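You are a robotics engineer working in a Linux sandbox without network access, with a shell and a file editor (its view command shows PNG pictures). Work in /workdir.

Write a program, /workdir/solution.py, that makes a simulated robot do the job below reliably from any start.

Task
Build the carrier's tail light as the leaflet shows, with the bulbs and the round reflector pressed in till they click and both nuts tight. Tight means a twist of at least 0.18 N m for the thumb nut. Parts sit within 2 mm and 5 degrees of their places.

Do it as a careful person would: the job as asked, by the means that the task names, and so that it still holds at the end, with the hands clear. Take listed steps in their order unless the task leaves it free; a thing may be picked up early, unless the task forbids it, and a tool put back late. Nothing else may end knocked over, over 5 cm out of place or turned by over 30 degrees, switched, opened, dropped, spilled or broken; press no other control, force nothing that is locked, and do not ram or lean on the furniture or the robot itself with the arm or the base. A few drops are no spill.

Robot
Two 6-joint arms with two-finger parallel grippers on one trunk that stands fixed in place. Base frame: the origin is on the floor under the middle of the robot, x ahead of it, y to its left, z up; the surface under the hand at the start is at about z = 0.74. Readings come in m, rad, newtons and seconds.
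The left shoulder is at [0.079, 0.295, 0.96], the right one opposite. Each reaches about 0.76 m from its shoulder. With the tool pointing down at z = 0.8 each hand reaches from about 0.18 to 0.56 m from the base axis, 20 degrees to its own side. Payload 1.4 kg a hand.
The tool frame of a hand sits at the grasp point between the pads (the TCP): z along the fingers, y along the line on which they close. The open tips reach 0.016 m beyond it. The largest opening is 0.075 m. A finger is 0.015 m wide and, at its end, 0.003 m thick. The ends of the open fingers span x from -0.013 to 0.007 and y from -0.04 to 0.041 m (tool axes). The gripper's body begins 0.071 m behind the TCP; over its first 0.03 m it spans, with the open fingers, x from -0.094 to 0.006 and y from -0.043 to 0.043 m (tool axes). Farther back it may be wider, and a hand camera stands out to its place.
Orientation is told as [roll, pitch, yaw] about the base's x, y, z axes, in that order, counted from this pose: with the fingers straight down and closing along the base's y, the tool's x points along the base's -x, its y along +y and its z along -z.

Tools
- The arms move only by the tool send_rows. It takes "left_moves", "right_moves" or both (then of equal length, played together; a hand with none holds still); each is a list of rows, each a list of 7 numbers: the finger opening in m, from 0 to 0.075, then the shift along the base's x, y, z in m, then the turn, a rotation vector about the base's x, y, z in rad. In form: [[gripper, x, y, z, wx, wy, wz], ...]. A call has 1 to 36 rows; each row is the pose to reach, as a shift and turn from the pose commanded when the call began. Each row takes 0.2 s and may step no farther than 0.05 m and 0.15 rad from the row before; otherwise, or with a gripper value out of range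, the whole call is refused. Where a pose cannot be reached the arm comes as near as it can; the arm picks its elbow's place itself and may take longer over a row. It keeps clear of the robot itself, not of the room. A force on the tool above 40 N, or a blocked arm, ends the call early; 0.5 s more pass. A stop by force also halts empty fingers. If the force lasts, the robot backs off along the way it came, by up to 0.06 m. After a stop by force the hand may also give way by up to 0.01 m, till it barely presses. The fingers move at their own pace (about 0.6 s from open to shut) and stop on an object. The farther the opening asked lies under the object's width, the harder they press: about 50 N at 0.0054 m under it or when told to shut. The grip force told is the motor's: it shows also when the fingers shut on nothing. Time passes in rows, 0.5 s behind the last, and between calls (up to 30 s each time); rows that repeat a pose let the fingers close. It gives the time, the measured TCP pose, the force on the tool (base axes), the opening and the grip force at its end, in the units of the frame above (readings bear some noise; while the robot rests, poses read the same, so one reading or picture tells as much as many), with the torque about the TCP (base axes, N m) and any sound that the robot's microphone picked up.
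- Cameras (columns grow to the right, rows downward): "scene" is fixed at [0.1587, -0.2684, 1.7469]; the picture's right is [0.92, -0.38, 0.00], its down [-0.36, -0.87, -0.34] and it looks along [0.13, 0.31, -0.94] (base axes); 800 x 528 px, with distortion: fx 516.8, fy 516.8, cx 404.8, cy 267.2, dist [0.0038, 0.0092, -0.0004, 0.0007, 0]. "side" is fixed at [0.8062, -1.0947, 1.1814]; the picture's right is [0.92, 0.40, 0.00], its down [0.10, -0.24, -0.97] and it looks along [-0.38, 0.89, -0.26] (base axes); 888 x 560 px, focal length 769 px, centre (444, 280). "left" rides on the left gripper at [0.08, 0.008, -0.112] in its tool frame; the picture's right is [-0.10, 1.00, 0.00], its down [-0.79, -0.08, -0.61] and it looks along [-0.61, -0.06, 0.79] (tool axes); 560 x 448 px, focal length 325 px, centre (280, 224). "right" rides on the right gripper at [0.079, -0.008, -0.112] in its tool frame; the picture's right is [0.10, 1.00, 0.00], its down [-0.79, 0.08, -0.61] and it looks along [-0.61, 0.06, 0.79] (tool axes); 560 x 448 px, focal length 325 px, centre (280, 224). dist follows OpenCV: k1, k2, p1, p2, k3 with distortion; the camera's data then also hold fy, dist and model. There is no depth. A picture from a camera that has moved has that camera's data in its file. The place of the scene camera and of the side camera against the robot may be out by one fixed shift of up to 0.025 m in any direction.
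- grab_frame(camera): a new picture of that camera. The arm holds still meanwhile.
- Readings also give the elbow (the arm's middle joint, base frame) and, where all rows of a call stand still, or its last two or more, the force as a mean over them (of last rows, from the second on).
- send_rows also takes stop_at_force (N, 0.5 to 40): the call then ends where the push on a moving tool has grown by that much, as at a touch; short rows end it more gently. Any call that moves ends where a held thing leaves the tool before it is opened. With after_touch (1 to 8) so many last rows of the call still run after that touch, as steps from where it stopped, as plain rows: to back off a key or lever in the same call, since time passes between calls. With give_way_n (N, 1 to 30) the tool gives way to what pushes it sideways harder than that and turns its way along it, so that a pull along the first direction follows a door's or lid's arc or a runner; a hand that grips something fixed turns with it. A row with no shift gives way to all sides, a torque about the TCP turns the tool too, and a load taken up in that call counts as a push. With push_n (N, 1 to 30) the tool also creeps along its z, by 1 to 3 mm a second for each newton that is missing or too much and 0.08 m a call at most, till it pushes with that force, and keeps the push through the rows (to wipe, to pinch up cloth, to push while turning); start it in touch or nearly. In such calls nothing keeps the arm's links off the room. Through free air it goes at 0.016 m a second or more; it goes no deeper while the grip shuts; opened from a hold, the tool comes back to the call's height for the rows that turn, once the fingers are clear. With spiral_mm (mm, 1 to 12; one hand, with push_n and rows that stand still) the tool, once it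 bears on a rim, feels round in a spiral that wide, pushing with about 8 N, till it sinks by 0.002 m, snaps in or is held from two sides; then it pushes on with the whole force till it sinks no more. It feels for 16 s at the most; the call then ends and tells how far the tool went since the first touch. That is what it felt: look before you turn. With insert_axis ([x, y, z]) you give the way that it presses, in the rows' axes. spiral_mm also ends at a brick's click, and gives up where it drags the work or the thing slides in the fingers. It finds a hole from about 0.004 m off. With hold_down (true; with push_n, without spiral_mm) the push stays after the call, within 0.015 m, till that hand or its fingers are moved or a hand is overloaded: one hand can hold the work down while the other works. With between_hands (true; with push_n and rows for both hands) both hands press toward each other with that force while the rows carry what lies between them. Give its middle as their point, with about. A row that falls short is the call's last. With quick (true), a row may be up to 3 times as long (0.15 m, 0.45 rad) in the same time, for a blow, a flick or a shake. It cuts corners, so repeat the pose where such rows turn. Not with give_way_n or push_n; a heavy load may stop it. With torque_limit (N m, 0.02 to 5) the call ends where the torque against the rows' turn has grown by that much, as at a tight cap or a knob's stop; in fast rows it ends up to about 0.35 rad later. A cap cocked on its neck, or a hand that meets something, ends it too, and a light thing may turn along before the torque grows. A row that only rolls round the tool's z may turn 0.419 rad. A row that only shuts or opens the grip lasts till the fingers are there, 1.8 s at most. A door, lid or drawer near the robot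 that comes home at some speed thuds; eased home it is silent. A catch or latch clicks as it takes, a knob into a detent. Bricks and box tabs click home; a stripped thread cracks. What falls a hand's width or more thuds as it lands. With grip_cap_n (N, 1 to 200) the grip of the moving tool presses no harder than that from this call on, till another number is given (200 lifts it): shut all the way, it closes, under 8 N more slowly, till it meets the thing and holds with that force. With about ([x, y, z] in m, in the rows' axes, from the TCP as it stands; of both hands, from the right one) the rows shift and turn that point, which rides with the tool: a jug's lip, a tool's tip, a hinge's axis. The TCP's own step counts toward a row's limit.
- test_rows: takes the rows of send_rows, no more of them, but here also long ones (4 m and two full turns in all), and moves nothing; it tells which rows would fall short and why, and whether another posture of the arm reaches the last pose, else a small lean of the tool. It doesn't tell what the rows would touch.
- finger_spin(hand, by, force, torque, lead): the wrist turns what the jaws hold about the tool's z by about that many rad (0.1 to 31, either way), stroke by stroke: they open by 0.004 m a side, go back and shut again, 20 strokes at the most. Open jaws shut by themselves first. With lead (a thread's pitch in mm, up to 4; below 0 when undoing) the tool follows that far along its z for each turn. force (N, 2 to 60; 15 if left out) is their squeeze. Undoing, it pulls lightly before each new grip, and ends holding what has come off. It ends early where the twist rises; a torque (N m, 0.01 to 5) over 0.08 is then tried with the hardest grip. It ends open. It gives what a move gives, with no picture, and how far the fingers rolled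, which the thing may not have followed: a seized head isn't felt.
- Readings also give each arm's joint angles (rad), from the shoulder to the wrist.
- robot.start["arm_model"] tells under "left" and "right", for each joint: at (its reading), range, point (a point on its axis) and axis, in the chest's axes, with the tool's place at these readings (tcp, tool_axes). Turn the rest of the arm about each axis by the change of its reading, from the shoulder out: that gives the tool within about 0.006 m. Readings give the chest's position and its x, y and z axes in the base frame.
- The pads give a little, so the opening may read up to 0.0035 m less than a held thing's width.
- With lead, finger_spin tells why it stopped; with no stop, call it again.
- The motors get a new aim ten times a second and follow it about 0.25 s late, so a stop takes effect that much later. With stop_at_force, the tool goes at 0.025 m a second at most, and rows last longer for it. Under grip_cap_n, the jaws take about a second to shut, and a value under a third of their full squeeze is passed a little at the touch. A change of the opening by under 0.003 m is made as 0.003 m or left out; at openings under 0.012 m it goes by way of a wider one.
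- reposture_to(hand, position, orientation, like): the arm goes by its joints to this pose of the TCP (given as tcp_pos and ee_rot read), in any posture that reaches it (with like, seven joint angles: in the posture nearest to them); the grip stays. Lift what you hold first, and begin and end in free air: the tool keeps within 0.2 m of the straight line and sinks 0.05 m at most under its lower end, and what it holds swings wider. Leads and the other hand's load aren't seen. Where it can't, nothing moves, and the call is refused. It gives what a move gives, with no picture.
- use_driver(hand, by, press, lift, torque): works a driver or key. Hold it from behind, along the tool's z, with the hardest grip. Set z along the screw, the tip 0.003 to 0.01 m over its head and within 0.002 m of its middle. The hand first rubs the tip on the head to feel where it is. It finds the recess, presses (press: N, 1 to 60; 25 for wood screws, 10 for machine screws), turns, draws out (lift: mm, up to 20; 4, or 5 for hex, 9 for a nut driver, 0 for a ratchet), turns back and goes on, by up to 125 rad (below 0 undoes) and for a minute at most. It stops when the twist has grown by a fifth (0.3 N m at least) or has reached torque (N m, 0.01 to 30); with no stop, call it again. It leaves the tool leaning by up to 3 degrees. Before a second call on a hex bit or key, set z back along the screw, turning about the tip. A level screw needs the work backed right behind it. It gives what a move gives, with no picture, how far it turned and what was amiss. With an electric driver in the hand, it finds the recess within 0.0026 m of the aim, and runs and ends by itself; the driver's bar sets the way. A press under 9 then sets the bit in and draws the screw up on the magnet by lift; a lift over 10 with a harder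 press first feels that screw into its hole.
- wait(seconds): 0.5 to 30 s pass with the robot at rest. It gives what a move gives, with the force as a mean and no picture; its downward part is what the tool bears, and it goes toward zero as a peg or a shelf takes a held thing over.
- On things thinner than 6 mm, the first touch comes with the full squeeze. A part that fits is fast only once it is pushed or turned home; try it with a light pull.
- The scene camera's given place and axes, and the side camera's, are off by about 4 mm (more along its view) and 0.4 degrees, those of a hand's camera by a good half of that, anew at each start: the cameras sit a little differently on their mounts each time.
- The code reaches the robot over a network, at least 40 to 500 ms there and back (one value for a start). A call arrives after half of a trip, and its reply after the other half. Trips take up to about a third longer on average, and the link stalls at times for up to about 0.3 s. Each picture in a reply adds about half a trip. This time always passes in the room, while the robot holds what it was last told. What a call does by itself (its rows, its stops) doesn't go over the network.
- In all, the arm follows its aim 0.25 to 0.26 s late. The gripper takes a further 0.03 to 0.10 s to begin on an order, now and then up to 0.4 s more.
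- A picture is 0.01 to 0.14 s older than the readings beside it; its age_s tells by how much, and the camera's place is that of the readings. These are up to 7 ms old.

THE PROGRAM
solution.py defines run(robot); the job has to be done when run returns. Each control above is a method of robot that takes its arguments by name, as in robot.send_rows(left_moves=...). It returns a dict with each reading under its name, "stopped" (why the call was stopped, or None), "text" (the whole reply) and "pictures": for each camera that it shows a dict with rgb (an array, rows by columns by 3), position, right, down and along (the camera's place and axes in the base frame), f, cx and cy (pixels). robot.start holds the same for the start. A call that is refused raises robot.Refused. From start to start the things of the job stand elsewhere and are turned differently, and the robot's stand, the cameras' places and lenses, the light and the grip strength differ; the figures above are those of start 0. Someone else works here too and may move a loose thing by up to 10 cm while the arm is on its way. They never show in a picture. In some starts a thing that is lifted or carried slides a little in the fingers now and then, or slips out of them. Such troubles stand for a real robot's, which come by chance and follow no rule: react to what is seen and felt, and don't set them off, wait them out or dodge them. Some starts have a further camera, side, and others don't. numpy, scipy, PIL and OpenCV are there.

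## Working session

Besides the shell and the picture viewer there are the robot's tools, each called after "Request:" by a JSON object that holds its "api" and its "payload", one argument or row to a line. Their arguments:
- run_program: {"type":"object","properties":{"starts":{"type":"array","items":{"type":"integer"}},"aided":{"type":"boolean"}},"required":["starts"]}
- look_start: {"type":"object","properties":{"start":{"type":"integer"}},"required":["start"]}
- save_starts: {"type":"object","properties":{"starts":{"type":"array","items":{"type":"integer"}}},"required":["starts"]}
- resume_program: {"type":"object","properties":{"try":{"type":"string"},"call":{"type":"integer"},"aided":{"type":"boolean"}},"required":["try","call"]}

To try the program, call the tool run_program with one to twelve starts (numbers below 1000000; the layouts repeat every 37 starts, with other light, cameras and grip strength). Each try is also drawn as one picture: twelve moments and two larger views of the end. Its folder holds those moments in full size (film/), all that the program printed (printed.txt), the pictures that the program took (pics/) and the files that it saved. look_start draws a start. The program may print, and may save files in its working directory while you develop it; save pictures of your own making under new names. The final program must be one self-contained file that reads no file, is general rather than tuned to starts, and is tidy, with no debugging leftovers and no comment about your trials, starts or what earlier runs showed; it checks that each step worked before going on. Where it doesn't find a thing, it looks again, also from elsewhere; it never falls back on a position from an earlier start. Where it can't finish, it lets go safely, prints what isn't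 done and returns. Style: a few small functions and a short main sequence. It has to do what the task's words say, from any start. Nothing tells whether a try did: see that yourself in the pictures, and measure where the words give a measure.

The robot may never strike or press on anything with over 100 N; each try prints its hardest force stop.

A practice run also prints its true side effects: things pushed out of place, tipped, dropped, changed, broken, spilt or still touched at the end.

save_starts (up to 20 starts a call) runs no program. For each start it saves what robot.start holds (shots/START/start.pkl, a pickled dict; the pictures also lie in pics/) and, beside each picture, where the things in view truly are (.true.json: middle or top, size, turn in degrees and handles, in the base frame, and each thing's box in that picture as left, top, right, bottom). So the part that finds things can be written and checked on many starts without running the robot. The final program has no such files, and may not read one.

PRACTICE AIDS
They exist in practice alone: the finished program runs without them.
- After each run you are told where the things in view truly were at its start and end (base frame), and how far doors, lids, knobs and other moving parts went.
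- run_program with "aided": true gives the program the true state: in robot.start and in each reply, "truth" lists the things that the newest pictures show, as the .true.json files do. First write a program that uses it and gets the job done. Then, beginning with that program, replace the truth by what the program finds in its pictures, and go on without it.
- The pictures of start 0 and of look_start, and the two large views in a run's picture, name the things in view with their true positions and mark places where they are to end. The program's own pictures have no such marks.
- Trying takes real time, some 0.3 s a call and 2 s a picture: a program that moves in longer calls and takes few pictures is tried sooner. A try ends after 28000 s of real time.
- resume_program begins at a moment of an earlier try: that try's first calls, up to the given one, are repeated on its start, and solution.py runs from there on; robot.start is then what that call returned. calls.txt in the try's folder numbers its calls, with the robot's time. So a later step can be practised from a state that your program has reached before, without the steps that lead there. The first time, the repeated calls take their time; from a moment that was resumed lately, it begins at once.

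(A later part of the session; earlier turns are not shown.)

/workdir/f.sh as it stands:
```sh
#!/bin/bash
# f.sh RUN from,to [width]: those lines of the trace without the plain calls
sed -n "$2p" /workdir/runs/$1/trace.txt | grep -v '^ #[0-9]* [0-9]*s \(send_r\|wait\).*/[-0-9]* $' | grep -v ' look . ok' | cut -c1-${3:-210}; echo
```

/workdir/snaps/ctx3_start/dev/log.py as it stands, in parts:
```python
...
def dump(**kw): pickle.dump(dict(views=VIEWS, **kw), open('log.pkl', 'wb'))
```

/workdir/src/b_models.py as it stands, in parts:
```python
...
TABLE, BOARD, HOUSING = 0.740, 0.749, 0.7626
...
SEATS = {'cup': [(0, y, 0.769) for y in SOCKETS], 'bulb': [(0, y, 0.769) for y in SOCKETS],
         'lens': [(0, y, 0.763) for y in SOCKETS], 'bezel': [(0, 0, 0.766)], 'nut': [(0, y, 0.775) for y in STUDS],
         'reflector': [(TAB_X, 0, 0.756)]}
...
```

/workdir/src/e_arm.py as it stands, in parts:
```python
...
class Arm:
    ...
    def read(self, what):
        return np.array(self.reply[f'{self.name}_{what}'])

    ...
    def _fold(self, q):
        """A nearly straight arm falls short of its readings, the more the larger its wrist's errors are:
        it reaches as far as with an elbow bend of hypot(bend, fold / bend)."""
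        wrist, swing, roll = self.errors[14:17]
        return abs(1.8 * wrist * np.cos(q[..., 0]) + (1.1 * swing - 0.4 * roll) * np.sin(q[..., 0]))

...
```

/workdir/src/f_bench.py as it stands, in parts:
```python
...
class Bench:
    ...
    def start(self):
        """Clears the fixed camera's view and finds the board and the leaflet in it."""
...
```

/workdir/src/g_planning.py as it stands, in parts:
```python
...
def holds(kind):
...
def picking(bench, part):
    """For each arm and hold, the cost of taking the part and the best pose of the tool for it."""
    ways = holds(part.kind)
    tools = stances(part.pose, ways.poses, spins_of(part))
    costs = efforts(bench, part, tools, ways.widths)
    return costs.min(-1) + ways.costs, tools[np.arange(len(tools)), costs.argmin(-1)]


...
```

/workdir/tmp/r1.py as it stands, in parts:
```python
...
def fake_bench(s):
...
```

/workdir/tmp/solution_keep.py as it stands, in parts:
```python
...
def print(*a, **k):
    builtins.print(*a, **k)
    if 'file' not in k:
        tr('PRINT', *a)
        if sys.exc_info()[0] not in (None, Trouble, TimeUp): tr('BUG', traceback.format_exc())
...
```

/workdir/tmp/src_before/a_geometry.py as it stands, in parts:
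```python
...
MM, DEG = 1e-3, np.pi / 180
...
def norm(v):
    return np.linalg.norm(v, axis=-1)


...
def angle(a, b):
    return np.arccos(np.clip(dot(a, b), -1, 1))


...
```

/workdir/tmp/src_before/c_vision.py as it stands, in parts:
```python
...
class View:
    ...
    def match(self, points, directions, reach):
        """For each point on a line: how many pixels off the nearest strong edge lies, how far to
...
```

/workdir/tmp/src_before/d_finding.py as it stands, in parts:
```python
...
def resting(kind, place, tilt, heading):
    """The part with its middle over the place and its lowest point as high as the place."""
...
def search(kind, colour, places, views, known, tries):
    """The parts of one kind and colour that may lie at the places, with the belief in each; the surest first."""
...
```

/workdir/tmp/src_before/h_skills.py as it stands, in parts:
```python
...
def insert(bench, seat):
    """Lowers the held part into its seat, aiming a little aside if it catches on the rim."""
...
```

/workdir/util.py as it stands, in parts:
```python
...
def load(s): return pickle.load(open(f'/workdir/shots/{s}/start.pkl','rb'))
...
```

View /workdir/tmp/show.png

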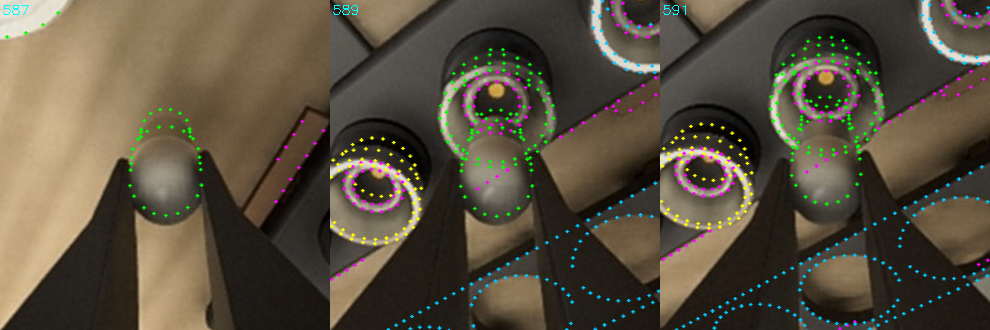

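```bash
cd /workdir; grep -n "#58[0-9] \|#59[0-9] " runs/039_start78/trace.txt | head -3; n=$(grep -n "#570 " runs/039_start78/trace.txt | cut -d: -f1); ./f.sh 039_start78 $((n-25)),$((n+75)) 230; cat src/c_vision.py
```

```text
732: #580 896s send_r l n1 [-0.4 1.8 0.3]  tcp[285.6 -28.3 786.3] F[ 4.7 -5.9 -1. ] T-0.06 w32.8/0 
733: #581 897s send_r l n1 [-0.6 1.7 0.4]  tcp[284.5 -26.0 785.7] F[-1.5  2.7  0.4] T0.00 w32.8/0 
734: #582 898s send_r l n1 [1.9 -3.2 5.8]  tcp[285.3 -27.7 787.8] F[ 2.7 -3.2 -0.4] T-0.08 w32.8/0 
   examined bulb white [-87.6 -99.7 767.1] tilt 0 belief 0.64 moved 2.8 ['bulb[-88.0 -100.0 767.0] t0 z[0.749, 0.785]']
PLAN bulb[-87.6 -99.6 749.1] ax(0.0 -0.2) white -> bulb[0.0 56.0 769.0] ax(0.0 0.0) left cost 1.0 lean 0 width 19 tool z [-0.0, 0.0, -1.0]
   hover belief bulb 0.51 [-87.6 -100.0 767.2]
   approached [-88.1 -99.2 777.2] miss [0.0 0.1 -2.1]
   in hand bulb[0.2 0.3 40.1] ax(-0.5 -0.3) moved [-0.2 0.2 -0.1] belief 0.10  mid [-88.5 -99.4 795.9] tilt 1 ['bulb[-88.0 -100.0 798.0] t0 z[0.78, 0.816]']
   in hand bulb[1.6 0.3 46.4] ax(-4.5 -0.3) moved [0.2 -0.1 6.4] belief 0.12 OFF 8.4 mid [-2.2 57.3 815.7] tilt 4 ['bulb[-1.0 57.0 824.0] t1 z[0.806, 0.842]']
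   in hand bulb[1.3 0.1 46.4] ax(-4.3 -0.2) moved [-0.3 -0.1 -0.0] belief 0.12 OFF 8.1 mid [-2.5 57.1 819.9] tilt 0 ['bulb[-2.0 57.0 828.0] t4 z[0.809, 0.847]']
   approached [0.0 56.0 784.4] miss [-0.2 0.0 -1.2]
   in hand bulb[1.4 0.1 46.4] ax(-4.2 -0.2) moved [0.1 0.1 0.1] belief 0.27 OFF 8.1 mid [-0.1 56.1 800.9] tilt 1 ['bulb[0.0 56.0 809.0] t5 z[0.79, 0.828]']
   step [-5.0] to mouth [1.7 -1.0 -1.2]
   step [-5.0] to mouth [1.5 -1.0 -6.2]
   touched down from [1.5 -1.0 4.2] miss [1.2 -1.3 1.4] 
   inserted bulb calls 29
CHECKPOINT 616 bulb3 cpu 79
   examined bulb white [-4.0 58.5 775.0] tilt 73 belief 0.42 moved 16.3 ['bulb[-7.0 60.0 792.0] t39 z[0.77, 0.814]']
PLAN bulb[-16.5 70.3 769.8] ax(44.1 -41.1) white -> bulb[-98.0 230.0 758.3] ax(90.0 0.0) left cost 16.0 lean -90 width 36 tool z [0.32, -0.08, -0.94]

from b_models import *


# ------------------------------------------------------------------ fitting models to pictures

class View:
    """A picture, the pose of its camera, and the pixels that nothing of the robot covers."""

    def __init__(self, picture, pose):
        self.rgb, self.f, self.pose = picture['rgb'], picture['f'], pose
        self.centre = np.array([picture['cx'], picture['cy']]) - 0.5
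        if 'dist' in picture:
            lens = np.array([[self.f, 0, self.centre[0]], [0, picture.get('fy', self.f), self.centre[1]], Z])
            plain = lens.copy()
            plain[1, 1] = self.f
            self.rgb = cv2.undistort(self.rgb, lens, np.array(picture['dist'], float), None, plain)
        self.smooth = cv2.GaussianBlur(self.rgb, (0, 0), 0.8)
        self.open = np.zeros(self.rgb.shape[:2], np.uint8)
        self.open[4:-4, 4:-4] = 1

    @property
    def eye(self):
        return self.pose[:3, 3]

    @cached_property
    def edges(self):
        return edge_maps(self, 0.3)

    @cached_property
    def broad_edges(self):
        return cv2.dilate(self.edges.astype(np.int16), np.ones((3, 3))).astype(np.int8)

    def pixels(self, points):
        seen = (points - self.eye) @ self.pose[:3, :3]
        return self.f * seen[..., :2] / np.maximum(seen[..., 2:], MM) + self.centre

    def sample(self, image, pixels):
        x, y = np.moveaxis(np.clip(pixels + 0.5, 0, np.array(image.shape[1::-1]) - 1).astype(int), -1, 0)
        return image[y, x]

    def sees(self, points):
        return self.sample(self.open, self.pixels(points)) > 0

    def blot(self, mask, points, margin):
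        """Clears from the mask what lies within the points' hull, or within margin pixels of it."""
        if len(points):
            hull = cv2.convexHull(np.clip(self.pixels(points), -3000, 3000).round().astype(np.int32))
            cv2.fillConvexPoly(mask, hull, 0)
            cv2.polylines(mask, [hull], True, 0, 2 * margin + 1)

    def project(self, points, directions):
        """The pixels of points on lines, and the unit normals of those lines in the picture."""
        pixels = self.pixels(points)
        return pixels, unit(self.pixels(points + 0.1 * MM * directions) - pixels)[:, ::-1] * [1, -1]

    def match(self, points, directions, reach):
        """For each point on a line: how many pixels off the nearest strong edge lies, how far to
        trust that, and how that distance changes as the point shifts."""
        if not len(points):
            return np.zeros(0), np.zeros(0), np.zeros((0, 3))
        pixels, normals = self.project(points, directions)
        steps = np.arange(-reach - 1.5, reach + 1.6, 0.5)
        colours = 0
        for aside in (-1.2, 0, 1.2):
            at = (pixels + aside * normals[:, ::-1] * [1, -1])[:, None] + steps[:, None] * normals[:, None]
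            colours += cv2.remap(self.smooth, at.astype(np.float32), None, cv2.INTER_CUBIC) / 3
        steps, contrast = steps[2:-2], norm(colours[:, 4:] - colours[:, :-4])
        left, middle, right = contrast[:, :-2], contrast[:, 1:-1], contrast[:, 2:]
        peaks = (middle >= left) * (middle > right) * np.sqrt(middle) * np.exp(-(steps[1:-1] / reach) ** 2)
        best = np.arange(len(points)), peaks.argmax(1)
        a, b, c = left[best], middle[best], right[best]
        offsets = steps[1:-1][best[1]] + np.clip(0.25 * (a - c) / np.minimum(a - 2 * b + c, -1e-6), -0.5, 0.5)
        seen = (points - self.eye) @ self.pose[:3, :3]
        slopes = self.f / seen[:, 2:] * np.c_[normals, -dot(normals, seen[:, :2]) / seen[:, 2]]
        return offsets, np.clip((b - 6) / 30, 0, 1) * (peaks[best] > 0), slopes @ self.pose[:3, :3].T


def adjust(prior, doubt, measure, reaches, start=None):
    """The pose that agrees best with a prior of this covariance and with the edges. measure(pose,
    reach) gives their offsets, weights and derivatives. Gives the pose, its covariance, and how much
    of the edges' length was found in place."""
    pose, firmness = prior if start is None else start, inverse(doubt)
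    for reach in reaches:
        offsets, trust, slopes = measure(pose, reach)
        step = np.zeros(6)
        for _ in range(4):
            weighted = slopes.T * trust / (1 + ((offsets - slopes @ step) / (0.35 * reach)) ** 2) / 0.5
            spread = inverse(weighted @ slopes + firmness)
            step = spread @ (weighted @ offsets + firmness @ between(pose, prior))
        pose = nudge(pose, step)
    return pose, spread, np.sqrt(trust) * (abs(offsets - slopes @ step) < 1)


def shown(lines, view, solids):
    """Those of the points and directions that the view shows."""
    points, directions = lines
    seen = view.sees(points)
    seen[seen] = ~hidden(points[seen], view.eye, solids)
    return points[seen], directions[seen]


def edge_maps(view, blur):
    """For each of eight directions, how much more edge there is along it than across it (up to 100).
    All clear edges count alike, and each only along its ridge."""
    image = view.smooth.astype(np.float32)
    gx, gy = cv2.Sobel(image, -1, 1, 0) / 8, cv2.Sobel(image, -1, 0, 1) / 8
    xx, xy, yy = (cv2.transform(a * b, np.ones((1, 3))) for a, b in ((gx, gx), (gx, gy), (gy, gy)))
    faint = 4 + (cv2.blur(image.mean(2), (15, 15)) / 32) ** 2
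    scale = view.open / (np.maximum(xx + yy, 2 * cv2.GaussianBlur(xx + yy, (0, 0), 2)) + faint)
    maps = [cv2.GaussianBlur(((xx - yy) * np.cos(a) + 2 * xy * np.sin(a)) * scale, (0, 0), blur)
            for a in np.arange(8) * np.pi / 4]
    return (np.dstack(maps) * 100).astype(np.int8)


def direction_index(normals):
    return np.round(np.arctan2(normals[:, 1], normals[:, 0]) * 8 / np.pi).astype(int) % 8


def rough_cameras(view, doubt, span=48):
    """A few poses of the camera, drawn by its covariance and then panned, that put the board's edges
    near those in the picture."""
    maps = np.pad(edge_maps(view, 2.5), ((span, span), (span, span), (0, 0))).transpose(2, 0, 1).copy()
    given, options = view.pose, []
    points, directions = (rows[::2] for rows in silhouette(FIXTURE_EDGES, view.eye))
    for step in np.random.default_rng(0).multivariate_normal(np.zeros(6), 1.5 * doubt, 200):
        view.pose = nudge(given, step)
        seen = view.sees(points)
        pixels, normals = view.project(points[seen], directions[seen])
        score = np.zeros((span + 1, span + 1), np.int32)
        for (x, y), k in zip(pixels.round().astype(int), direction_index(normals)):
            score += maps[k, y:y + 2 * span + 1:2, x:x + 2 * span + 1:2]
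        y, x = np.array(np.unravel_index(score.argmax(), score.shape)) * 2 - span
        options.append((score.max(), view.pose @ turn(np.array([y, -x, 0]) / view.f / 1.1)))
    view.pose = given
    return [pose for _, pose in sorted(options, key=lambda option: -option[0])[:5]]


def locate_camera(view, doubt, solids):
    """Corrects the view's pose by the board's edges. Gives the covariance, or None if they don't fit."""
    prior = view.pose
    rough = np.trace(doubt[3:, 3:]) + np.trace(doubt[:3, :3]) / 0.25 ** 2 > 0.035 ** 2

    def measure(pose, reach):
        view.pose = pose
        points, directions = shown(silhouette(FIXTURE_EDGES, view.eye), view, solids)
        offsets, trust, slopes = view.match(points, directions, reach)
        return offsets, trust, -np.c_[slopes, np.cross(points - view.eye, slopes)]

    if rough:
        fits = [adjust(prior, doubt, measure, (9, 7, 5, 4, 3, 2, 2), start) for start in rough_cameras(view, doubt)]
    else:
        fits = [adjust(prior, doubt, measure, (6, 4, 3, 2))]
    pose, spread, view.found = max(fits, key=lambda fit: fit[2].sum())
    found, share = view.found.sum(), view.found.mean() if len(view.found) else 0
    enough = ((60, 0.8), (100, 0.66)) if rough else ((16, 0.72), (25, 0.6), (120, 0.48))
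    good = any(found > least and share > part for least, part in enough)
    view.pose = pose if good else prior
    return spread if good else None


def fit_part(part, views, doubt, solids, reaches=(5, 3, 2, 2)):
    """The part moved to fit the views."""
    lift = shift(part.shape.height / 2 * Z)

    def measure(centre, reach):
        trial, rows = part.at(centre @ inverse(lift)), []
        for view in views:
            points, directions = shown(trial.lines(view.eye), view, solids)
            offsets, trust, slopes = view.match(points, directions, reach)
            trust *= min(1, 20 / (len(points) + 1))
            rows.append((offsets, trust, np.c_[slopes, np.cross(points - trial.middle, slopes)]))
        return map(np.concatenate, zip(*rows))

    return part.at(adjust(part.pose @ lift, doubt, measure, reaches)[0] @ inverse(lift))


def doubt_of(mm, degrees):
    return np.diag(np.r_[np.ones(3) * mm * MM, np.ones(3) * degrees * DEG] ** 2)


def camera_pose(picture):
    pose = shift(picture['position'])
    pose[:3, :3] = Rotation.from_matrix(np.c_[picture['right'], picture['down'], picture['along']]).as_matrix()
    return pose


def grid(xs, ys, z):
    return np.array(list(itertools.product(xs, ys, [z])))


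def find_board(picture):
    """The robot's base in the board's frame, from a picture of the fixed camera."""
    view = View(picture, camera_pose(picture))
    red, _, blue = np.moveaxis(view.smooth.astype(np.float32), -1, 0)
    warmth = (red - blue) / (red + blue + 20)
    wood = np.clip((warmth - np.median(warmth)) * 10, 0, 1)
    maps = edge_maps(view, 2.0) / np.float32(100)
    edges = FIXTURE_EDGES[(FIXTURE_EDGES[:, 9] > 0) | (FIXTURE_EDGES[:, 2] == BOARD)][::5]
    inside = grid((-0.17, -0.11, -0.05, 0.053), np.linspace(-0.31, 0.31, 10), BOARD)
    outside = np.vstack([grid((-0.02, 0.02, -0.21, 0.155), np.linspace(-0.17, 0.17, 7), BOARD),
                         grid(np.linspace(-0.17, 0.12, 6), (-0.345, 0.345), BOARD)])
    places, options = grid(np.arange(0.25, 0.7, 0.005), np.arange(-0.25, 0.25, 0.005), 0), []
    for spin in turn(Z, np.arange(-15, 16, 3) * DEG):
        ways = direction_index(view.project(carry(spin, edges[:, :3]) + 0.45 * X, carry(spin, edges[:, 3:6]))[1])
        cues = [(maps[..., k], point, 1) for k, point in zip(ways, edges[:, :3])]
        cues += [(wood, point, 1) for point in inside] + [(wood, point, -1) for point in outside]
        score = sum(sign * view.sample(image, view.pixels(places + carry(spin, point))) for image, point, sign in cues)
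        options.append((score.max(), shift(places[score.argmax()]) @ spin))
    return inverse(max(options, key=lambda option: option[0])[1])
```

```bash
cd /workdir; ./f.sh 039_start85 1,420 200 | grep -v 'step \|approached\|touched\|inserted\|CHECKP' | head -50; cat src/a_geometry.py | sed -n 55,122p
```

```text
FIND False
   examined bulb white [-2.9 -274.3 759.0] tilt 86 belief 0.43 moved 1.7 ['bulb[-3.0 -274.0 758.0] t90 z[0.749, 0.768]']
FOUND lens[-176.2 44.2 772.1] lens[-153.9 314.3 772.2] lens[-137.4 -340.2 770.6] missing []
   examined cup chrome [-81.0 321.2 759.8] tilt 0 belief 0.54 moved 0.4 ['cup[-81.0 321.0 760.0] t1 z[0.749, 0.771]']
PLAN cup[-81.1 321.2 748.8] ax(0.3 0.3) chrome -> cup[0.0 112.0 769.0] ax(0.0 0.0) left cost 0.2 lean 5 width 37 tool z [-0.09, -0.0, -1.0]
   hover belief cup 0.51 [-81.2 321.0 759.8]
   in hand cup[-4.2 -0.2 24.3] ax(5.4 0.0) moved [-0.4 -0.2 -0.3] belief 0.47  mid [-79.9 320.9 790.5] tilt 1 ['cup[-80.0 320.0 791.0] t1 z[0.779, 0.802]']
   in hand cup[-4.2 -0.2 24.2] ax(5.3 0.1) moved [-0.0 -0.0 -0.1] belief 0.50  mid [-2.0 112.3 804.4] tilt 0 ['cup[-2.0 112.0 805.0] t0 z[0.794, 0.816]']
   in hand cup[-4.3 -0.2 24.1] ax(5.5 0.3) moved [-0.1 0.0 -0.1] belief 0.36  mid [-0.3 111.6 793.2] tilt 1 ['cup[0.0 111.0 794.0] t1 z[0.783, 0.805]']
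   examined cup chrome [-0.2 111.9 780.1] tilt 1 belief 0.50 moved 0.5 ['cup[-1.0 112.0 780.0] t0 z[0.769, 0.791]']
   examined cup chrome [-140.8 -27.9 760.1] tilt 0 belief 0.67 moved 0.3 ['cup[-141.0 -28.0 760.0] t0 z[0.749, 0.771]']
PLAN cup[-140.8 -27.9 749.1] ax(-0.1 0.2) chrome -> cup[0.0 -112.0 769.0] ax(0.0 0.0) right cost 0.1 lean 0 width 37 tool z [0.0, -0.0, -1.0]
   hover belief cup 0.51 [-139.6 -28.1 760.1]
   in hand cup[-1.9 0.3 26.7] ax(1.2 -2.1) moved [-0.2 -0.2 -0.1] belief 0.50  mid [-139.2 -28.4 791.5] tilt 2 ['cup[-139.0 -28.0 790.0] t0 z[0.779, 0.801]']
   in hand cup[-1.6 0.4 26.8] ax(-0.4 -2.2) moved [0.0 0.1 0.1] belief 0.43  mid [-3.3 -110.9 804.3] tilt 2 ['cup[-3.0 -111.0 804.0] t2 z[0.792, 0.815]']
   in hand cup[-1.6 0.6 26.8] ax(-0.4 -2.3) moved [-0.1 0.1 -0.0] belief 0.44  mid [-0.8 -111.3 796.1] tilt 2 ['cup[-1.0 -111.0 796.0] t2 z[0.784, 0.807]']
   examined cup chrome [-0.7 -112.3 780.5] tilt 2 belief 0.63 moved 1.0 ['cup[-1.0 -112.0 780.0] t0 z[0.769, 0.791]']
   examined cup chrome [18.1 301.7 759.9] tilt 1 belief 0.53 moved 0.4 ['cup[18.0 302.0 760.0] t0 z[0.749, 0.771]']
PLAN cup[18.0 301.8 748.9] ax(0.8 -0.1) chrome -> cup[0.0 56.0 769.0] ax(0.0 0.0) left cost 0.4 lean 5 width 37 tool z [0.02, -0.08, -1.0]
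   hover belief cup 0.53 [18.1 302.2 759.9]
   in hand cup[-2.2 -0.1 23.8] ax(5.7 0.0) moved [-0.2 -0.1 -0.2] belief 0.49  mid [18.4 302.5 790.8] tilt 0 ['cup[18.0 302.0 791.0] t0 z[0.78, 0.802]']
   in hand cup[-2.2 -0.2 23.8] ax(5.8 0.2) moved [0.0 -0.0 -0.0] belief 0.46  mid [-0.5 56.4 807.4] tilt 0 ['cup[-1.0 56.0 806.0] t1 z[0.795, 0.818]']
   in hand cup[-2.2 -0.1 23.7] ax(5.7 0.4) moved [-0.0 0.1 -0.1] belief 0.47  mid [0.3 56.7 796.3] tilt 1 ['cup[0.0 57.0 796.0] t1 z[0.784, 0.807]']
   examined cup chrome [-0.4 56.4 781.0] tilt 1 belief 0.50 moved 0.9 ['cup[-1.0 57.0 780.0] t0 z[0.769, 0.791]']
   examined cup chrome [107.1 263.2 759.8] tilt 0 belief 0.56 moved 0.5 ['cup[107.0 263.0 760.0] t0 z[0.749, 0.771]']
PLAN cup[107.1 263.2 748.8] ax(-0.2 0.2) chrome -> cup[0.0 0.0 769.0] ax(0.0 0.0) left cost 0.9 lean -25 width 37 tool z [0.43, -0.0, -0.9]
   hover belief cup 0.38 [107.4 262.9 759.8]
   in hand cup[4.7 -0.1 23.7] ax(-23.2 0.3) moved [-0.3 -0.0 -0.3] belief 0.25  mid [107.7 262.0 788.1] tilt 1 ['cup[107.0 262.0 789.0] t0 z[0.778, 0.8]']
   in hand cup[4.5 -0.0 23.6] ax(-22.5 0.3) moved [-0.2 0.1 -0.2] belief 0.40  mid [-2.2 -0.0 805.4] tilt 1 ['cup[-2.0 0.0 805.0] t2 z[0.794, 0.817]']
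   in hand cup[4.5 0.0 23.6] ax(-22.5 0.3) moved [0.1 0.1 -0.0] belief 0.35  mid [-0.5 0.6 792.7] tilt 1 ['cup[0.0 0.0 793.0] t2 z[0.781, 0.804]']
   examined cup chrome [0.5 0.4 780.3] tilt 0 belief 0.59 moved 0.3 ['cup[0.0 0.0 780.0] t0 z[0.769, 0.791]']
   examined cup chrome [190.7 292.0 751.4] tilt 0 belief 0.54 moved 0.1 ['cup[191.0 292.0 751.0] t0 z[0.74, 0.762]']
PLAN cup[190.7 292.0 740.4] ax(0.3 -0.2) chrome -> cup[0.0 -56.0 769.0] ax(0.0 0.0) left cost 1.8 lean -40 width 37 tool z [0.64, 0.0, -0.77]
   DOUBT cup [190.7 292.0 751.4] []
   hover belief cup 0.01 [190.8 292.0 751.4]
PRINT trying again: the cup is not where it was
   EXAMINE FAILED cup chrome [184.6 278.9 758.0] tilt 73 belief 0.07 moved 15.9 []
FIND [190.7 292.0 751.4]
FOUND cup[277.9 301.8 750.9] missing []
   examined cup chrome [277.4 301.6 751.5] tilt 0 belief 0.37 moved 0.8 ['cup[278.0 302.0 751.0] t0 z[0.74, 0.762]']
PLAN cup[277.4 301.6 740.5] ax(-0.2 0.1) chrome -> cup[277.4 301.6 740.5] ax(-0.2 0.1) left cost inf lean 180 width 37 tool z [-0.0, 0.0, 1.0]
PRINT trying again: the cup is out of reach
 #263 look l UNLOCATED tool [143.4 294.8 866.0] corr [0.0 0.0 0.0] n 18 0.48
 #265 look l UNLOCATED tool [149.7 207.0 830.8] corr [0.0 0.0 0.0] n 60 0.58
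   EXAMINE FAILED cup chrome [275.8 303.0 751.5] tilt 1 belief 0.19 moved 2.2 ['cup[278.0 302.0 751.0] t0 z[0.74, 0.762]']
FIND [277.4 301.6 751.5]
 #267 look l UNLOCATED tool [183.1 299.9 837.0] corr [0.0 0.0 0.0] n 7 0.79
 #269 look l UNLOCATED tool [150.0 320.8 865.1] corr [0.0 0.0 0.0] n 13 0.46
 #275 look l UNLOCATED tool [140.3 294.1 863.0] corr [0.0 0.0 0.0] n 21 0.58
 #277 look l UNLOCATED tool [151.5 205.5 833.8] corr [0.0 0.0 0.0] n 58 0.62

def carry(pose, points):
    return points @ np.swapaxes(pose[..., :3, :3], -1, -2) + pose[..., None, :3, 3]


def nudge(pose, step):
    """The pose shifted by step[:3] and turned about its own origin by step[3:]."""
    return shift(pose[:3, 3] + step[:3]) @ turn(step[3:]) @ shift(-pose[:3, 3]) @ pose


def between(a, b):
    """The step that nudges pose a to pose b."""
    return np.r_[b[:3, 3] - a[:3, 3], Rotation.from_matrix(b[:3, :3] @ a[:3, :3].T).as_rotvec()]


inverse = np.linalg.inv
DOWN = turn(Y, np.pi)


# ------------------------------------------------------------------ arm kinematics
# Joints: heading, upper arm's elevation, elbow bend, wrist bend, side swing, roll.

SIDES = {'left': 1, 'right': -1}
SHOULDER = np.array([0.06, 0.3, 0.96])
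STEP, UPPER, FORE, DROP = 0.02, 0.264, 0.2522, 0.074
WRIST = np.array([-0.0439, 0, -0.1662])
JOINT_AXES = np.array([Z, -Y, Y, -Y, X, Z])
JOINT_MIN = np.array([-2.0, -0.45, 0.12, -0.17, -1.5, -2.05])
JOINT_MAX = np.array([2.0, 2.6, 2.75, 2.8, 1.5, 2.05])
# The robot keeps each hand, taken as these balls (x, y, z, radius), clear of its trunk and of that arm.
HAND_BULK = np.array([(x, side * y, z, radius) for side in (1, -1) for x, y, z, radius in (
    (-1, 38, 4, 17), (-15, 37, -43, 35), (-11, 41, -63, 35), (-76, 46, -67, 30), (-44, 10, -170, 54), (78, 6, -130, 31))]) * MM
TRUNK_CORNER, ARM_RADIUS = np.array([0.152, 0.426, 0.855]), 0.038


def links(q, side):
    """The poses of the six links and, last, of the tool."""
    offsets = [SHOULDER * [1, side, 1], STEP * X, UPPER * X, FORE * X, -DROP * Z, 0 * Z]
    local = np.moveaxis(shift(offsets) @ turn(JOINT_AXES * q[..., None]), -3, 0)
    return np.array(list(itertools.accumulate([*local, DOWN @ shift(-WRIST)], np.matmul)))


def joints(tool, side):
    """The joint angles for tool poses; the elbow's bend is zero for those out of reach."""
    x, y, z = (tool[..., :3, k] for k in range(3))
    wrist = tool[..., :3, 3] + tool[..., :3, :3] @ WRIST - SHOULDER * [1, side, 1]
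    heading = np.arctan2(wrist[..., 1], wrist[..., 0])
    c, s = np.cos(heading), np.sin(heading)
    lean = np.arctan2(c * z[..., 0] + s * z[..., 1], -z[..., 2])
    swing = np.arcsin(np.clip(c * z[..., 1] - s * z[..., 0], -1, 1))
    ahead = np.stack([np.cos(lean) * c, np.cos(lean) * s, np.sin(lean)], -1)
    roll = np.arctan2(-dot(y, ahead), -dot(x, ahead))
    out = norm(wrist[..., :2]) - STEP - DROP * np.sin(lean)
    up = wrist[..., 2] + DROP * np.cos(lean)
    bend = np.arccos(np.clip((out ** 2 + up ** 2 - UPPER ** 2 - FORE ** 2) / (2 * UPPER * FORE), -1, 1))
    rise = np.arctan2(up, out) + np.arctan2(FORE * np.sin(bend), UPPER + FORE * np.cos(bend))
    return np.stack([heading, rise, bend, lean - rise + bend, swing, roll], -1)


def body_gap(q, side):
    """How far the hand is from the robot's trunk, shoulder and upper arm."""
    poses = links(q, side)
    points, (column, shoulder, elbow) = carry(poses[6], HAND_BULK[:, :3]), poses[:3, ..., None, :3, 3]
    gaps = norm(np.maximum(points * [1, side, 1] - TRUNK_CORNER, 0))
    for start, run in ((column, -0.16 * Z), (shoulder, elbow - shoulder)):
        along = np.clip(dot(points - start, run) / dot(run, run), 0, 1)
        gaps = np.minimum(gaps, norm(points - start - along[..., None] * run) - ARM_RADIUS)
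    return (gaps - HAND_BULK[:, 3]).min(-1)
```

```bash
cd /workdir; ./f.sh 039_start77 1400,1800 215 | grep -v 'step \|CHECKP' | head -48
```

```text
   approached [0.0 0.0 773.0] miss [-1.3 -0.1 -1.7]
   in hand lens[-0.8 -0.4 43.2] ax(-0.4 0.5) moved [-0.0 -0.1 -0.1] belief 0.59  mid [-1.3 -0.6 795.6] tilt 1 ['lens[-1.0 -1.0 795.0] t1 z[0.77, 0.819]']
   touched down from [-0.7 -0.1 1.3] miss [-0.8 -0.7 1.0] 
   inserted lens calls 34
   examined lens red [-0.4 0.3 787.1] tilt 0 belief 0.72 moved 2.3 ['lens[0.0 0.0 787.0] t0 z[0.763, 0.811]']
   examined bezel  [96.8 0.1 763.6] tilt 0 belief 0.76 moved 0.3 ['bezel[97.0 0.0 763.0] t0 z[0.759, 0.768]']
PLAN bezel[96.8 0.1 759.1] ax(0.1 0.0)  -> bezel[0.0 0.0 766.0] ax(0.0 0.0) left cost 4.2 lean 30 width 58 tool z [-0.0, -0.5, -0.87]
 #1147 look l UNLOCATED tool [94.9 59.4 803.3] corr [0.0 0.0 0.0] n 41 0.96
   hover belief bezel 0.65 [95.3 -2.0 763.6]
   approached [95.3 53.4 765.0] miss [-0.4 -0.2 -0.5]
 #1153 1363s send_r l n3 [2.9 -0.3 32.5]  tcp[567.8 75.3 795.0] F[-3.6  1.2 -0.6] T0.00 w0.0/41 stopped in row 3 (left hand): the held thing left the tool; the commanded pose is now the measured one
PRINT trying again: stopped in row 3 (left hand): the held thing left the tool; the commanded pose is now the measured one
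FIND [95.6 -1.3 788.6]
FOUND bezel[93.2 57.2 764.6] missing []
   examined lens red [-0.1 56.2 787.3] tilt 0 belief 0.74 moved 0.4 ['lens[0.0 56.0 787.0] t0 z[0.763, 0.811]']
   examined lens orange [-0.2 112.1 787.6] tilt 0 belief 0.77 moved 0.6 ['lens[0.0 112.0 787.0] t0 z[0.763, 0.811]']
   examined lens red [-0.7 -111.9 787.3] tilt 0 belief 0.67 moved 0.7 ['lens[0.0 -112.0 787.0] t0 z[0.763, 0.811]']
   examined lens white [-0.2 -56.3 787.6] tilt 0 belief 0.78 moved 0.7 ['lens[0.0 -56.0 787.0] t0 z[0.763, 0.811]']
   examined lens red [-0.2 0.5 787.2] tilt 0 belief 0.72 moved 0.6 ['lens[0.0 0.0 787.0] t0 z[0.763, 0.811]']
   examined bezel  [93.5 57.1 763.7] tilt 0 belief 0.59 moved 0.9 []
PLAN bezel[93.5 57.2 759.2] ax(-0.3 -0.1)  -> bezel[0.0 0.0 766.0] ax(0.0 0.0) left cost 3.0 lean 25 width 58 tool z [0.0, -0.42, -0.91]
   hover belief bezel 0.55 [93.5 57.2 763.7]
   approached [93.4 112.5 765.1] miss [0.3 0.1 -0.5]
   in hand bezel[48.8 0.4 38.9] ax(23.9 -0.7) moved [0.3 -0.1 -0.3] belief 0.38 OFF 56.2 mid [90.8 59.2 786.1] tilt 1 []
   in hand bezel[48.9 0.5 38.8] ax(23.9 -0.7) moved [0.1 0.0 -0.0] belief 0.44 OFF 56.3 mid [-2.1 6.3 821.6] tilt 2 []
   approached [0.0 112.0 815.0] miss [-0.0 -0.2 -3.5] [-0.2 -0.2 -1.0]
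   in hand bezel[48.9 0.5 38.8] ax(23.9 -0.8) moved [0.0 -0.0 0.0] belief 0.46 OFF 56.1 mid [-0.1 0.1 817.0] tilt 1 []
   approached [0.0 112.0 815.0] miss [-0.3 0.3 -3.9] [-0.1 0.3 -1.6]
   in hand bezel[48.8 0.5 39.0] ax(24.0 -0.9) moved [-0.1 0.0 0.2] belief 0.41 OFF 55.7 mid [-0.1 0.7 816.5] tilt 1 []
   approached [0.0 112.0 815.0] miss [0.2 0.4 -3.6] [0.3 0.4 -2.1]
   in hand bezel[48.7 0.5 39.2] ax(24.1 -1.1) moved [-0.1 0.0 0.2] belief 0.38 OFF 56.3 mid [-0.5 0.2 816.3] tilt 1 []
   approached [0.0 112.0 815.0] miss [0.1 0.3 -3.2] [-0.3 0.3 -2.3]
   in hand bezel[48.6 0.5 39.3] ax(24.2 -1.3) moved [-0.1 -0.0 0.1] belief 0.37 OFF 56.5 mid [-0.3 0.3 816.8] tilt 1 []
   approached [0.0 112.0 815.0] miss [0.0 -0.1 -3.6] [0.5 -0.1 -2.4]
   in hand bezel[48.5 0.5 39.4] ax(24.3 -1.5) moved [-0.1 -0.0 0.1] belief 0.38 OFF 56.4 mid [-0.3 0.3 816.1] tilt 1 []
PRINT trying again: the bezel does not go into its seat
   in hand bezel[47.8 0.2 40.8] ax(26.0 -1.5) moved [-0.6 -0.3 1.4] belief 0.45 OFF 55.4 mid [-2.5 -1.6 842.1] tilt 1 []
   in hand bezel[47.7 0.2 40.8] ax(26.0 -1.5) moved [-0.1 -0.0 -0.0] belief 0.42 OFF 56.1 mid [-146.8 91.1 761.7] tilt 1 []
   approached [-140.0 202.0 753.0] miss [-1.4 0.4 -0.9] [-1.4 0.4 -0.7]
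   touched down from [-1.4 0.4 3.1] [-1.4 0.4 3.3] miss [-2.2 -1.1 1.9] [-1.9 -1.1 5.2] BLOCKED
   examined lens red [-0.3 56.1 787.0] tilt 0 belief 0.66 moved 0.3 ['lens[0.0 56.0 787.0] t0 z[0.763, 0.811]']
   examined lens white [0.2 -56.0 787.6] tilt 0 belief 0.78 moved 0.6 ['lens[1.0 -56.0 787.0] t0 z[0.763, 0.811]']
   examined lens orange [0.3 111.4 787.2] tilt 0 belief 0.77 moved 0.7 ['lens[0.0 111.0 787.0] t0 z[0.763, 0.811]']
   examined lens red [0.5 -112.2 787.1] tilt 0 belief 0.68 moved 0.5 ['lens[1.0 -112.0 787.0] t0 z[0.763, 0.811]']
   examined lens red [-0.2 0.6 787.3] tilt 0 belief 0.73 moved 0.7 ['lens[0.0 0.0 787.0] t0 z[0.763, 0.811]']
   examined lens white [0.1 -55.9 787.7] tilt 0 belief 0.78 moved 0.2 ['lens[1.0 -56.0 787.0] t0 z[0.763, 0.811]']
   examined bezel  [-141.5 90.1 753.6] tilt 0 belief 0.58 moved 4.1 []
PLAN bezel[-141.4 90.1 749.1] ax(-0.1 -0.2)  -> bezel[0.0 0.0 766.0] ax(0.0 0.0) left cost 5.1 lean 0 width 58 tool z [0.0, 0.0, -1.0]
```

```bash
cd /workdir; cat > tmp/mv.py <<'E'
import glob,re,pickle,numpy as np,json,os
for d in sorted(glob.glob('runs/03[2-9]_*')+glob.glob('runs/029_*')):
    if not os.path.exists(d+'/trace.txt'): continue
    t=open(d+'/trace.txt').read()
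    cks=sorted(glob.glob(d+'/ck/*.pkl'))
    if not cks: continue
    try: o=pickle.load(open(cks[0],'rb'))[2]['origin']*1e3
    except Exception as e: o=np.zeros(3)
    for m in re.finditer(r'FIND \[([^\]]*)\]\n(?:.*\n)*?FOUND (\w+)?(?:\[([^\]]*)\])?',t):
        if not m.group(3): continue
        a=np.array(m.group(1).split(),float);b=np.array(m.group(3).split(),float)
        dist=np.linalg.norm((a-b)[:2])
        if dist>25: print(d[5:],m.group(2),(a+o)[:2].round(),'->',(b+o)[:2].round(),'d %.0f'%dist,'line',t[:m.start()].count('\n'))
E
./py tmp/mv.py; ./py - <<'E'
import json
for s in (11,):
    T=json.load(open('/workdir/shots/%d/pics/'%s+[f for f in __import__('os').listdir('/workdir/shots/%d/pics'%s) if 'scene' in f and f.endswith('true.json')][0]))
    for t in (T if isinstance(T,list) else T.get('things',T)): print(t.get('name'),t.get('centre',t.get('middle')))
E
```

```text
032_start17 lens [229.  18.] -> [254. -58.] d 80 line 1645
032_start18 nut [ 378. -201.] -> [ 476. -242.] d 107 line 1387
032_start21 bulb [374. 240.] -> [372. 178.] d 62 line 496
032_start22 cup [444. 286.] -> [400. 342.] d 72 line 233
032_start28 lens [211. 341.] -> [242. 339.] d 31 line 1332
032_start53 bulb [ 350. -176.] -> [ 420. -219.] d 82 line 572
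036_start13 cup [585. 316.] -> [567. 340.] d 30 line 218
036_start31 bulb [415. -31.] -> [ 560. -273.] d 282 line 399
036_start31 bulb [ 608. -317.] -> [ 637. -316.] d 30 line 465
036_start32 reflector [ 241. -247.] -> [ 289. -173.] d 88 line 754
036_start33 bulb [334. 271.] -> [356. 181.] d 92 line 908
036_start36 bulb [342. -51.] -> [ 331. -138.] d 88 line 937
036_start6 lens [396. 199.] -> [431. 177.] d 41 line 112
039_start74 bezel [429.  16.] -> [465.  20.] d 37 line 1478
039_start76 cup [347. 239.] -> [402. 190.] d 74 line 161
039_start77 bezel [569.  19.] -> [566.  77.] d 59 line 1450
039_start79 bulb [ 273. -281.] -> [ 301. -222.] d 65 line 785
039_start85 cup [664. 262.] -> [751. 272.] d 88 line 319
reflector cup [0.58, 0.233, 0.76]
orange lens [0.399, 0.201, 0.773]
reflector cup [0.664, 0.262, 0.751]
red lens [0.297, 0.014, 0.773]
reflector cup [0.491, 0.272, 0.76]
red lens [0.335, -0.371, 0.77]
reflector cup [0.332, -0.058, 0.76]
white lens [0.323, -0.18, 0.773]
reflector cup [0.392, 0.291, 0.76]
red lens [0.319, 0.284, 0.773]
lens bezel [0.57, -0.03, 0.763]
push-fit bulb [0.658, -0.321, 0.749]
push-fit bulb [0.606, -0.319, 0.758]
push-fit bulb [0.5, -0.34, 0.767]
push-fit bulb [0.47, -0.304, 0.758]
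push-fit bulb [0.329, -0.284, 0.758]
```

```bash
cd /workdir; cat dv.py dev/hard.py tmp/r1.py; cat tmp/ed1.py
```

```text
"""offline helpers for logs written by dev/log.py"""
import sys,glob,pickle,time; sys.path[:0]=['/workdir/src']
from util import save,truth,load
from util import grid as sheet
import importlib,os
for f in sorted(glob.glob('/workdir/src/[a-z]_*.py')): globals().update(vars(importlib.import_module(os.path.basename(f)[:-3])))
__name__='dv'
np.set_printoptions(precision=1,suppress=True,linewidth=200)
def unpack(d):
    v=View(dict(rgb=cv2.imdecode(d['png'],1),f=d['f'],cx=d['centre'][0]+.5,cy=d['centre'][1]+.5),d['pose']); v.open=cv2.imdecode(d['open'],0); v.d=d; v.tool=d['tool']; v.located=d['located']; return v
def log(run): return pickle.load(open(f'/workdir/runs/{run}/log.pkl','rb'))
def dots(im,uv,c=(0,255,0),r=1.):
    for u in uv:
        if abs(u).max()<1e4: cv2.circle(im,tuple((u*8).round().astype(int)),int(8*r),c,-1,cv2.LINE_AA,3)
    return im
def close(v,c,half,parts=(),n=240,label='',fix=False):
    m=v.pixels(c); sc=n/(2*half*v.f/norm(v.eye-c)); A=np.array([[sc,0,n/2-sc*m[0]],[0,sc,n/2-sc*m[1]]]); im=cv2.warpAffine(v.rgb,A,(n,n),flags=cv2.INTER_CUBIC)
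    if fix: dots(im,v.pixels(shown(silhouette(FIXTURE_EDGES,v.eye),v,FIXTURE_SOLIDS)[0])@A[:,:2].T+A[:,2],(255,0,255),1.2)
    for p,col in zip(parts,[(0,255,0),(0,200,255),(255,255,0)]*9): dots(im,v.pixels(p.lines(v.eye)[0])@A[:,:2].T+A[:,2],col,1.2)
    cv2.putText(im,str(label),(2,14),0,.45,(0,255,255)); return im
RUNS={0:'006_start0',**{s:f'007_start{s}' for s in (1,6,13,19,20,26,27,29,33,34,36)}}
def survey_views(s):
    D=log(RUNS[s])['views']; bad={19:(5,6,7),6:(15,)}.get(s,())
    return [unpack(d) for k,d in enumerate(D) if d['located'] and k not in (0,9)+bad]
def true_parts(s):
    T=truth(s%37); o=np.array([t['centre'] for t in T if t['name']=='lens bezel'][0])*[1,1,0]-[.097,0,0]
    return [dict(t,kind=t['name'].split()[-1],at=np.array(t['centre'])-o) for t in T]
def mosaic(V,z=.757,res=.001):
    xs=np.arange(.33,-.27,-res); ys=np.arange(.45,-.45,-res)
    P=np.stack(np.meshgrid(xs,ys,[z],indexing='ij'),-1)[:,:,0]
    best=np.full(P.shape[:2],-9.); M=np.zeros(P.shape,np.uint8)
    for v in V:
        uv=v.pixels(P).astype(np.float32); ok=v.sample(v.open,uv)>0
        sc=np.where(ok,unit(v.eye-P)[...,2],-9); im=cv2.remap(v.rgb,uv,None,cv2.INTER_LINEAR)
        M[sc>best]=im[sc>best]; best=np.maximum(best,sc)
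    return M
def close_cases(starts=(37,38,50,56,66,71,73)):
    for s in starts:
        L=log(f'008_start{s}'); T=true_parts(s); P=[Part(*p) for p in L['parts']]
        for kind,colour,mid,nums in L['pairs']:
            V=[unpack(L['views'][k]) for k in nums]
            if len(V)<2: continue
            t=min([t for t in T if t['kind']==kind] or [None],key=lambda t:t and norm(t['at']-mid))
            colour=colour or {'cup':'chrome','bulb':'white'}[kind]
            yield s,kind,colour,mid,V,np.array([*FIXTURE_SOLIDS,*[p.solid() for p in P if norm(p.middle-mid)>.001]]),t
def rundir(r): return sorted(glob.glob(f'/workdir/runs/{int(r):03d}_*'))[0] if str(r).isdigit() else sorted(glob.glob(f'/workdir/runs/*{r}'))[-1]
def view(r,n):
    v=unpack(pickle.load(open(f'{rundir(r)}/views/{n}.pkl','rb'))); v.parts=[Part(*p) for p in v.d['parts']]; v.held=v.d['held'] and Part(v.d['held'][0],v.tool@v.d['held'][1]); v.solids=v.d['solids']; return v
LIMIT = 600
def run(robot):
    b = open_bench(robot); b.start(); b.find_missing(); S = leaflet_seats()
    hard = sorted([(picking(b, p)[0].min(), k, p) for k, p in enumerate(b.parts)], key=lambda o: -o[0])
    tr('HARD', [('%.1f' % c, ps(p)) for c, _, p in hard[:6]])
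    for c, _, part in [h for h in hard if h[2].kind != "bezel"][:1]:
        if c < 1.6 or part not in b.parts: continue
        sort, upset = (part.kind, part.colour), False
        others = [p for p in b.parts if p is not part and (p.kind, p.colour) == sort]
        for attempt in range(6):
            if time.time() - T0 > LIMIT: return print('time up')
            checkpoint(b, part.kind)
            try:
                if upset: free_hand(b)
                upset = False
                mine = [p for p in b.parts if (p.kind, p.colour) == sort and all(norm(p.middle - o.middle) > .01 for o in others)]
                if not mine: print('lost', sort); break
                part = mine[0]
                if not (b.confirm(part) and all(b.confirm(o) for o in b.loose() if o.doubted)):
                    continue
                if plan(b, part, seats_for(part, S)).goal.seated: print('now easy', ps(part), 'after', attempt); break
                move_on(b, part, S)
            except Exception as trouble:
                print(f'trying again: {trouble}')
                upset, b.snags = True, [*b.snags, b.arm.tool()][-4:] if part.mishaps else []
                for item in filter(None, (part, b.held)): item.mishaps += 1
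    withdraw(b)
    tr('END calls', CALLS[0], 'cpu %.0f real %.0f' % (time.process_time(), time.time() - T0))
from dv import *
class Fake:
    def __init__(s,n): s.start=load(n%37)
def fake_bench(s):
    if isinstance(s,str):
        ck=min(glob.glob(rundir(s)+'/ck/*.pkl'),key=lambda f:int(os.path.basename(f)[:-4])); d=pickle.load(open(ck,'rb'))[1]
        b=Bench(Fake(0))
        for a,e in zip(b.arms,d['arms']): vars(a).update(e)
        b.parts=[Part(*p) for p in d['parts']]; b.room=d['room']; b.room[-1][2:4]=TRUNK_CORNER[:2]; b.room[-1][6]=TRUNK_CORNER[2]; return b
    L=log(RUNS[s]); b=Bench(Fake(s)); P=[Part(*p) for p in pickle.load(open(f'tmp/parts{s}.pkl','rb'))]; base=L['base']
    for a in b.arms:
        a.base=base; e=[v['errors'] for v in L['views'] if v['arm']==a.name][-1]; a.errors[:len(e)]=e
    b.room+=[P[1].solid(),[*base[:2, 3], *TRUNK_CORNER[:2], np.arctan2(*base[1::-1, 0]), 0, TRUNK_CORNER[2], 0]]; T=true_parts(s)
    b.parts=[p for p in P if p.kind in('bezel','nut','reflector') or p.kind!='leaflet' and min(norm(t['at']-p.middle) for t in T if t['kind']==p.kind)<.005]
    return b
def lean(h): return np.arctan2(h[0,2],-h[2,2])/DEG
def dry(b):
    o=''
    for p in b.parts:
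        if p.kind=='bezel': p.colour=''
    for kind in SEATS:
      seats=[s for s in leaflet_seats() if s.kind==kind]; o+=' |'+kind[:3]
      for _ in range(25):
        if not [p for p in b.parts if not p.seated and seats_for(p,seats)]: break
        p=next_part(b,seats); pl=plan(b,p,seats_for(p,seats)); ot=in_the_way(b,p)
        if ot: o+=' {%s %.1f}'%(ot.kind,pl.cost); pl,p=min((pl,p),(plan(b,ot,seats_for(ot,seats)),ot),key=lambda x:x[0].cost)
        o+=' %d:%s%s(%.1f)'%(angle(p.axis,Z)/DEG,pl.arm.name[0],('w%.0f'%(pl.width*1e3) if pl.width!=holds(p.kind).widths[0] else '')+' %d'%round(lean(pl.hold))+('c' if min(abs(carry(pl.hold,np.outer([WAISTS[p.kind][0],10.5],MM*Z))[:,2]-.013))<1e-5 else ''),pl.cost)+('' if pl.goal.seated else '>%d'%round(angle(pl.goal.axis,Z)/DEG))
        if not np.isfinite(pl.cost): o+='!!%s'%(p.middle*1e3).round(); b.parts.remove(p); continue
        p.pose=pl.goal.pose
        if pl.goal.seated:
            p.seated=True; seats.remove(pl.goal)
            if p.kind=='nut':
                try: a,T=stroke_of(b,p,pl.goal); o+='[%s%d]'%(a.name[0],len(T))
                except Trouble: o+='[!!]'
        elif p.axis[2]>.95: p.pose=resting(p.kind,p.middle*[1,1,0]+BOARD*Z,0,0).pose
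    return o
if sys.argv[0].endswith('r1.py'):
  import resource
  for s in sys.argv[1:]:
    b=fake_bench(int(s) if s.isdigit() else s); t=time.time(); o=dry(b)
    print(s,'%.0fs %dMB'%(time.time()-t,resource.getrusage(0).ru_maxrss//1024),o,flush=True)
def sub(f,a,b,n=1):
    p='/workdir/'+f; s=open(p).read(); assert s.count(a)>=1 and (n==0 or s.count(a)==n),(f,s.count(a),a); open(p,'w').write(s.replace(a,b))
```

```bash
cd /workdir; cat > tmp/rc.py <<'E'
import sys; sys.path.insert(0,'/workdir/tmp')
from r1 import *
b=fake_bench('039_start85'); o=-b.arms[0].base[:3,3]; print(o, b.arms[0]._fold(np.zeros(6)), b.arms[1]._fold(np.zeros(6)))
b.parts=[p for p in b.parts if p.kind=='bezel']
for kind,tilt,head in (('cup',0,0),('cup',72,0),('cup',72,90),('bulb',0,0),('bulb',90,0),('bulb',90,45),('bulb',90,90),('lens',0,0),('nut',0,0),('reflector',25,0)):
  s=''
  for y in (.3,-.3):
    for x in np.arange(.68,.82,.005):
        p=resting(kind,np.array([x,y,TABLE])-o*[1,1,0],tilt*DEG,head*DEG); p.mishaps=1; b.parts.append(p)
        c,T=picking(b,p); b.parts.pop()
        if not np.isfinite(c.min()): break
        k=np.unravel_index(c.argmin(),c.shape); last=(x,c.min(),angle(T[k][:3,2],-Z)/DEG,holds(kind).widths[k[1]]*1e3)
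    s+='  y%.1f: x %.3f cost %.1f lean %.0f w%.0f'%(y,*last)
  print(kind,tilt,head,s)
E
./py tmp/rc.py
```

```text
[ 0.5 -0.  -0. ] 0.13023273476724537 0.01196097744247504
cup 0 0   y0.3: x 0.725 cost 16.4 lean 50 w37  y-0.3: x 0.755 cost 4.8 lean 50 w37
cup 72 0   y0.3: x 0.725 cost 13.6 lean 54 w37  y-0.3: x 0.760 cost 15.8 lean 53 w37
cup 72 90   y0.3: x 0.705 cost 12.4 lean 51 w37  y-0.3: x 0.790 cost 14.2 lean 57 w37
bulb 0 0   y0.3: x 0.740 cost 4.7 lean 55 w19  y-0.3: x 0.770 cost 4.9 lean 55 w19
bulb 90 0   y0.3: x 0.710 cost 8.8 lean 51 w19  y-0.3: x 0.745 cost 14.6 lean 50 w19
bulb 90 45   y0.3: x 0.695 cost 12.7 lean 51 w19  y-0.3: x 0.740 cost 13.7 lean 48 w19
bulb 90 90   y0.3: x 0.680 cost 16.2 lean 41 w19  y-0.3: x 0.755 cost 15.8 lean 50 w36
lens 0 0   y0.3: x 0.755 cost 14.5 lean 60 w45  y-0.3: x 0.785 cost 4.4 lean 60 w45
nut 0 0   y0.3: x 0.735 cost 18.7 lean 52 w27  y-0.3: x 0.780 cost 11.9 lean 56 w27
reflector 25 0   y0.3: x 0.715 cost 15.5 lean 50 w40  y-0.3: x 0.755 cost 7.5 lean 50 w40
```

```bash
cd /workdir; cat > tmp/ih0.py <<'E'
# collect in-hand sequences
from dv import *
import re
S=[]
for d in sorted(glob.glob('runs/036_*')+glob.glob('runs/039_*')):
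    run=d[5:]; L=open(d+'/trace.txt').read().split('\n'); last=None; seq=None
    o=pickle.load(open(sorted(glob.glob(d+'/ck/*.pkl'))[0],'rb'))[2]['origin']
    prev=''
    for l in L:
        m=re.match(r' #(\d+) look',l)
        if m: last=int(m.group(1))
        if l.startswith('PLAN'): seq=[]; S.append((run,o,seq)); prev=''
        elif l.startswith('   in hand') and seq is not None:
            mode='fine' if prev=='approached' and seq else 'loose' if prev=='PRINT' else 'plain'
            seq.append((last,mode,l.split()[2].split('[')[0],float(re.search(r'belief (\S+)',l).group(1)))); prev='in'
        elif l.startswith('   approached'): prev='approached'
        elif l.startswith('PRINT'): prev='PRINT'
S=[s for s in S if s[2]]; pickle.dump(S,open('tmp/ih.pkl','wb'))
import collections
print(len(S),sum(len(s[2]) for s in S))
for kind in SEATS:
    B=np.array([e[3] for s in S for e in s[2] if e[2]==kind]); print(kind,len(B),np.percentile(B,[0,1,3,10,25,50,90]).round(2).tolist())
E
./py tmp/ih0.py; grep -h "in hand" runs/036_*/trace.txt runs/039_*/trace.txt | grep "OFF" | grep -v bezel | awk '{print $3}' | cut -d[ -f1 | sort | uniq -c
```

```text
525 1483
cup 313 [0.05, 0.16, 0.26, 0.32, 0.37, 0.42, 0.5]
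bulb 557 [0.0, 0.0, 0.11, 0.23, 0.33, 0.41, 0.57]
lens 288 [0.09, 0.37, 0.47, 0.51, 0.56, 0.6, 0.67]
bezel 108 [0.05, 0.18, 0.19, 0.22, 0.38, 0.48, 0.68]
nut 163 [0.08, 0.1, 0.36, 0.4, 0.45, 0.5, 0.58]
reflector 54 [0.31, 0.43, 0.54, 0.61, 0.65, 0.69, 0.74]
     30 bulb
      4 cup
```

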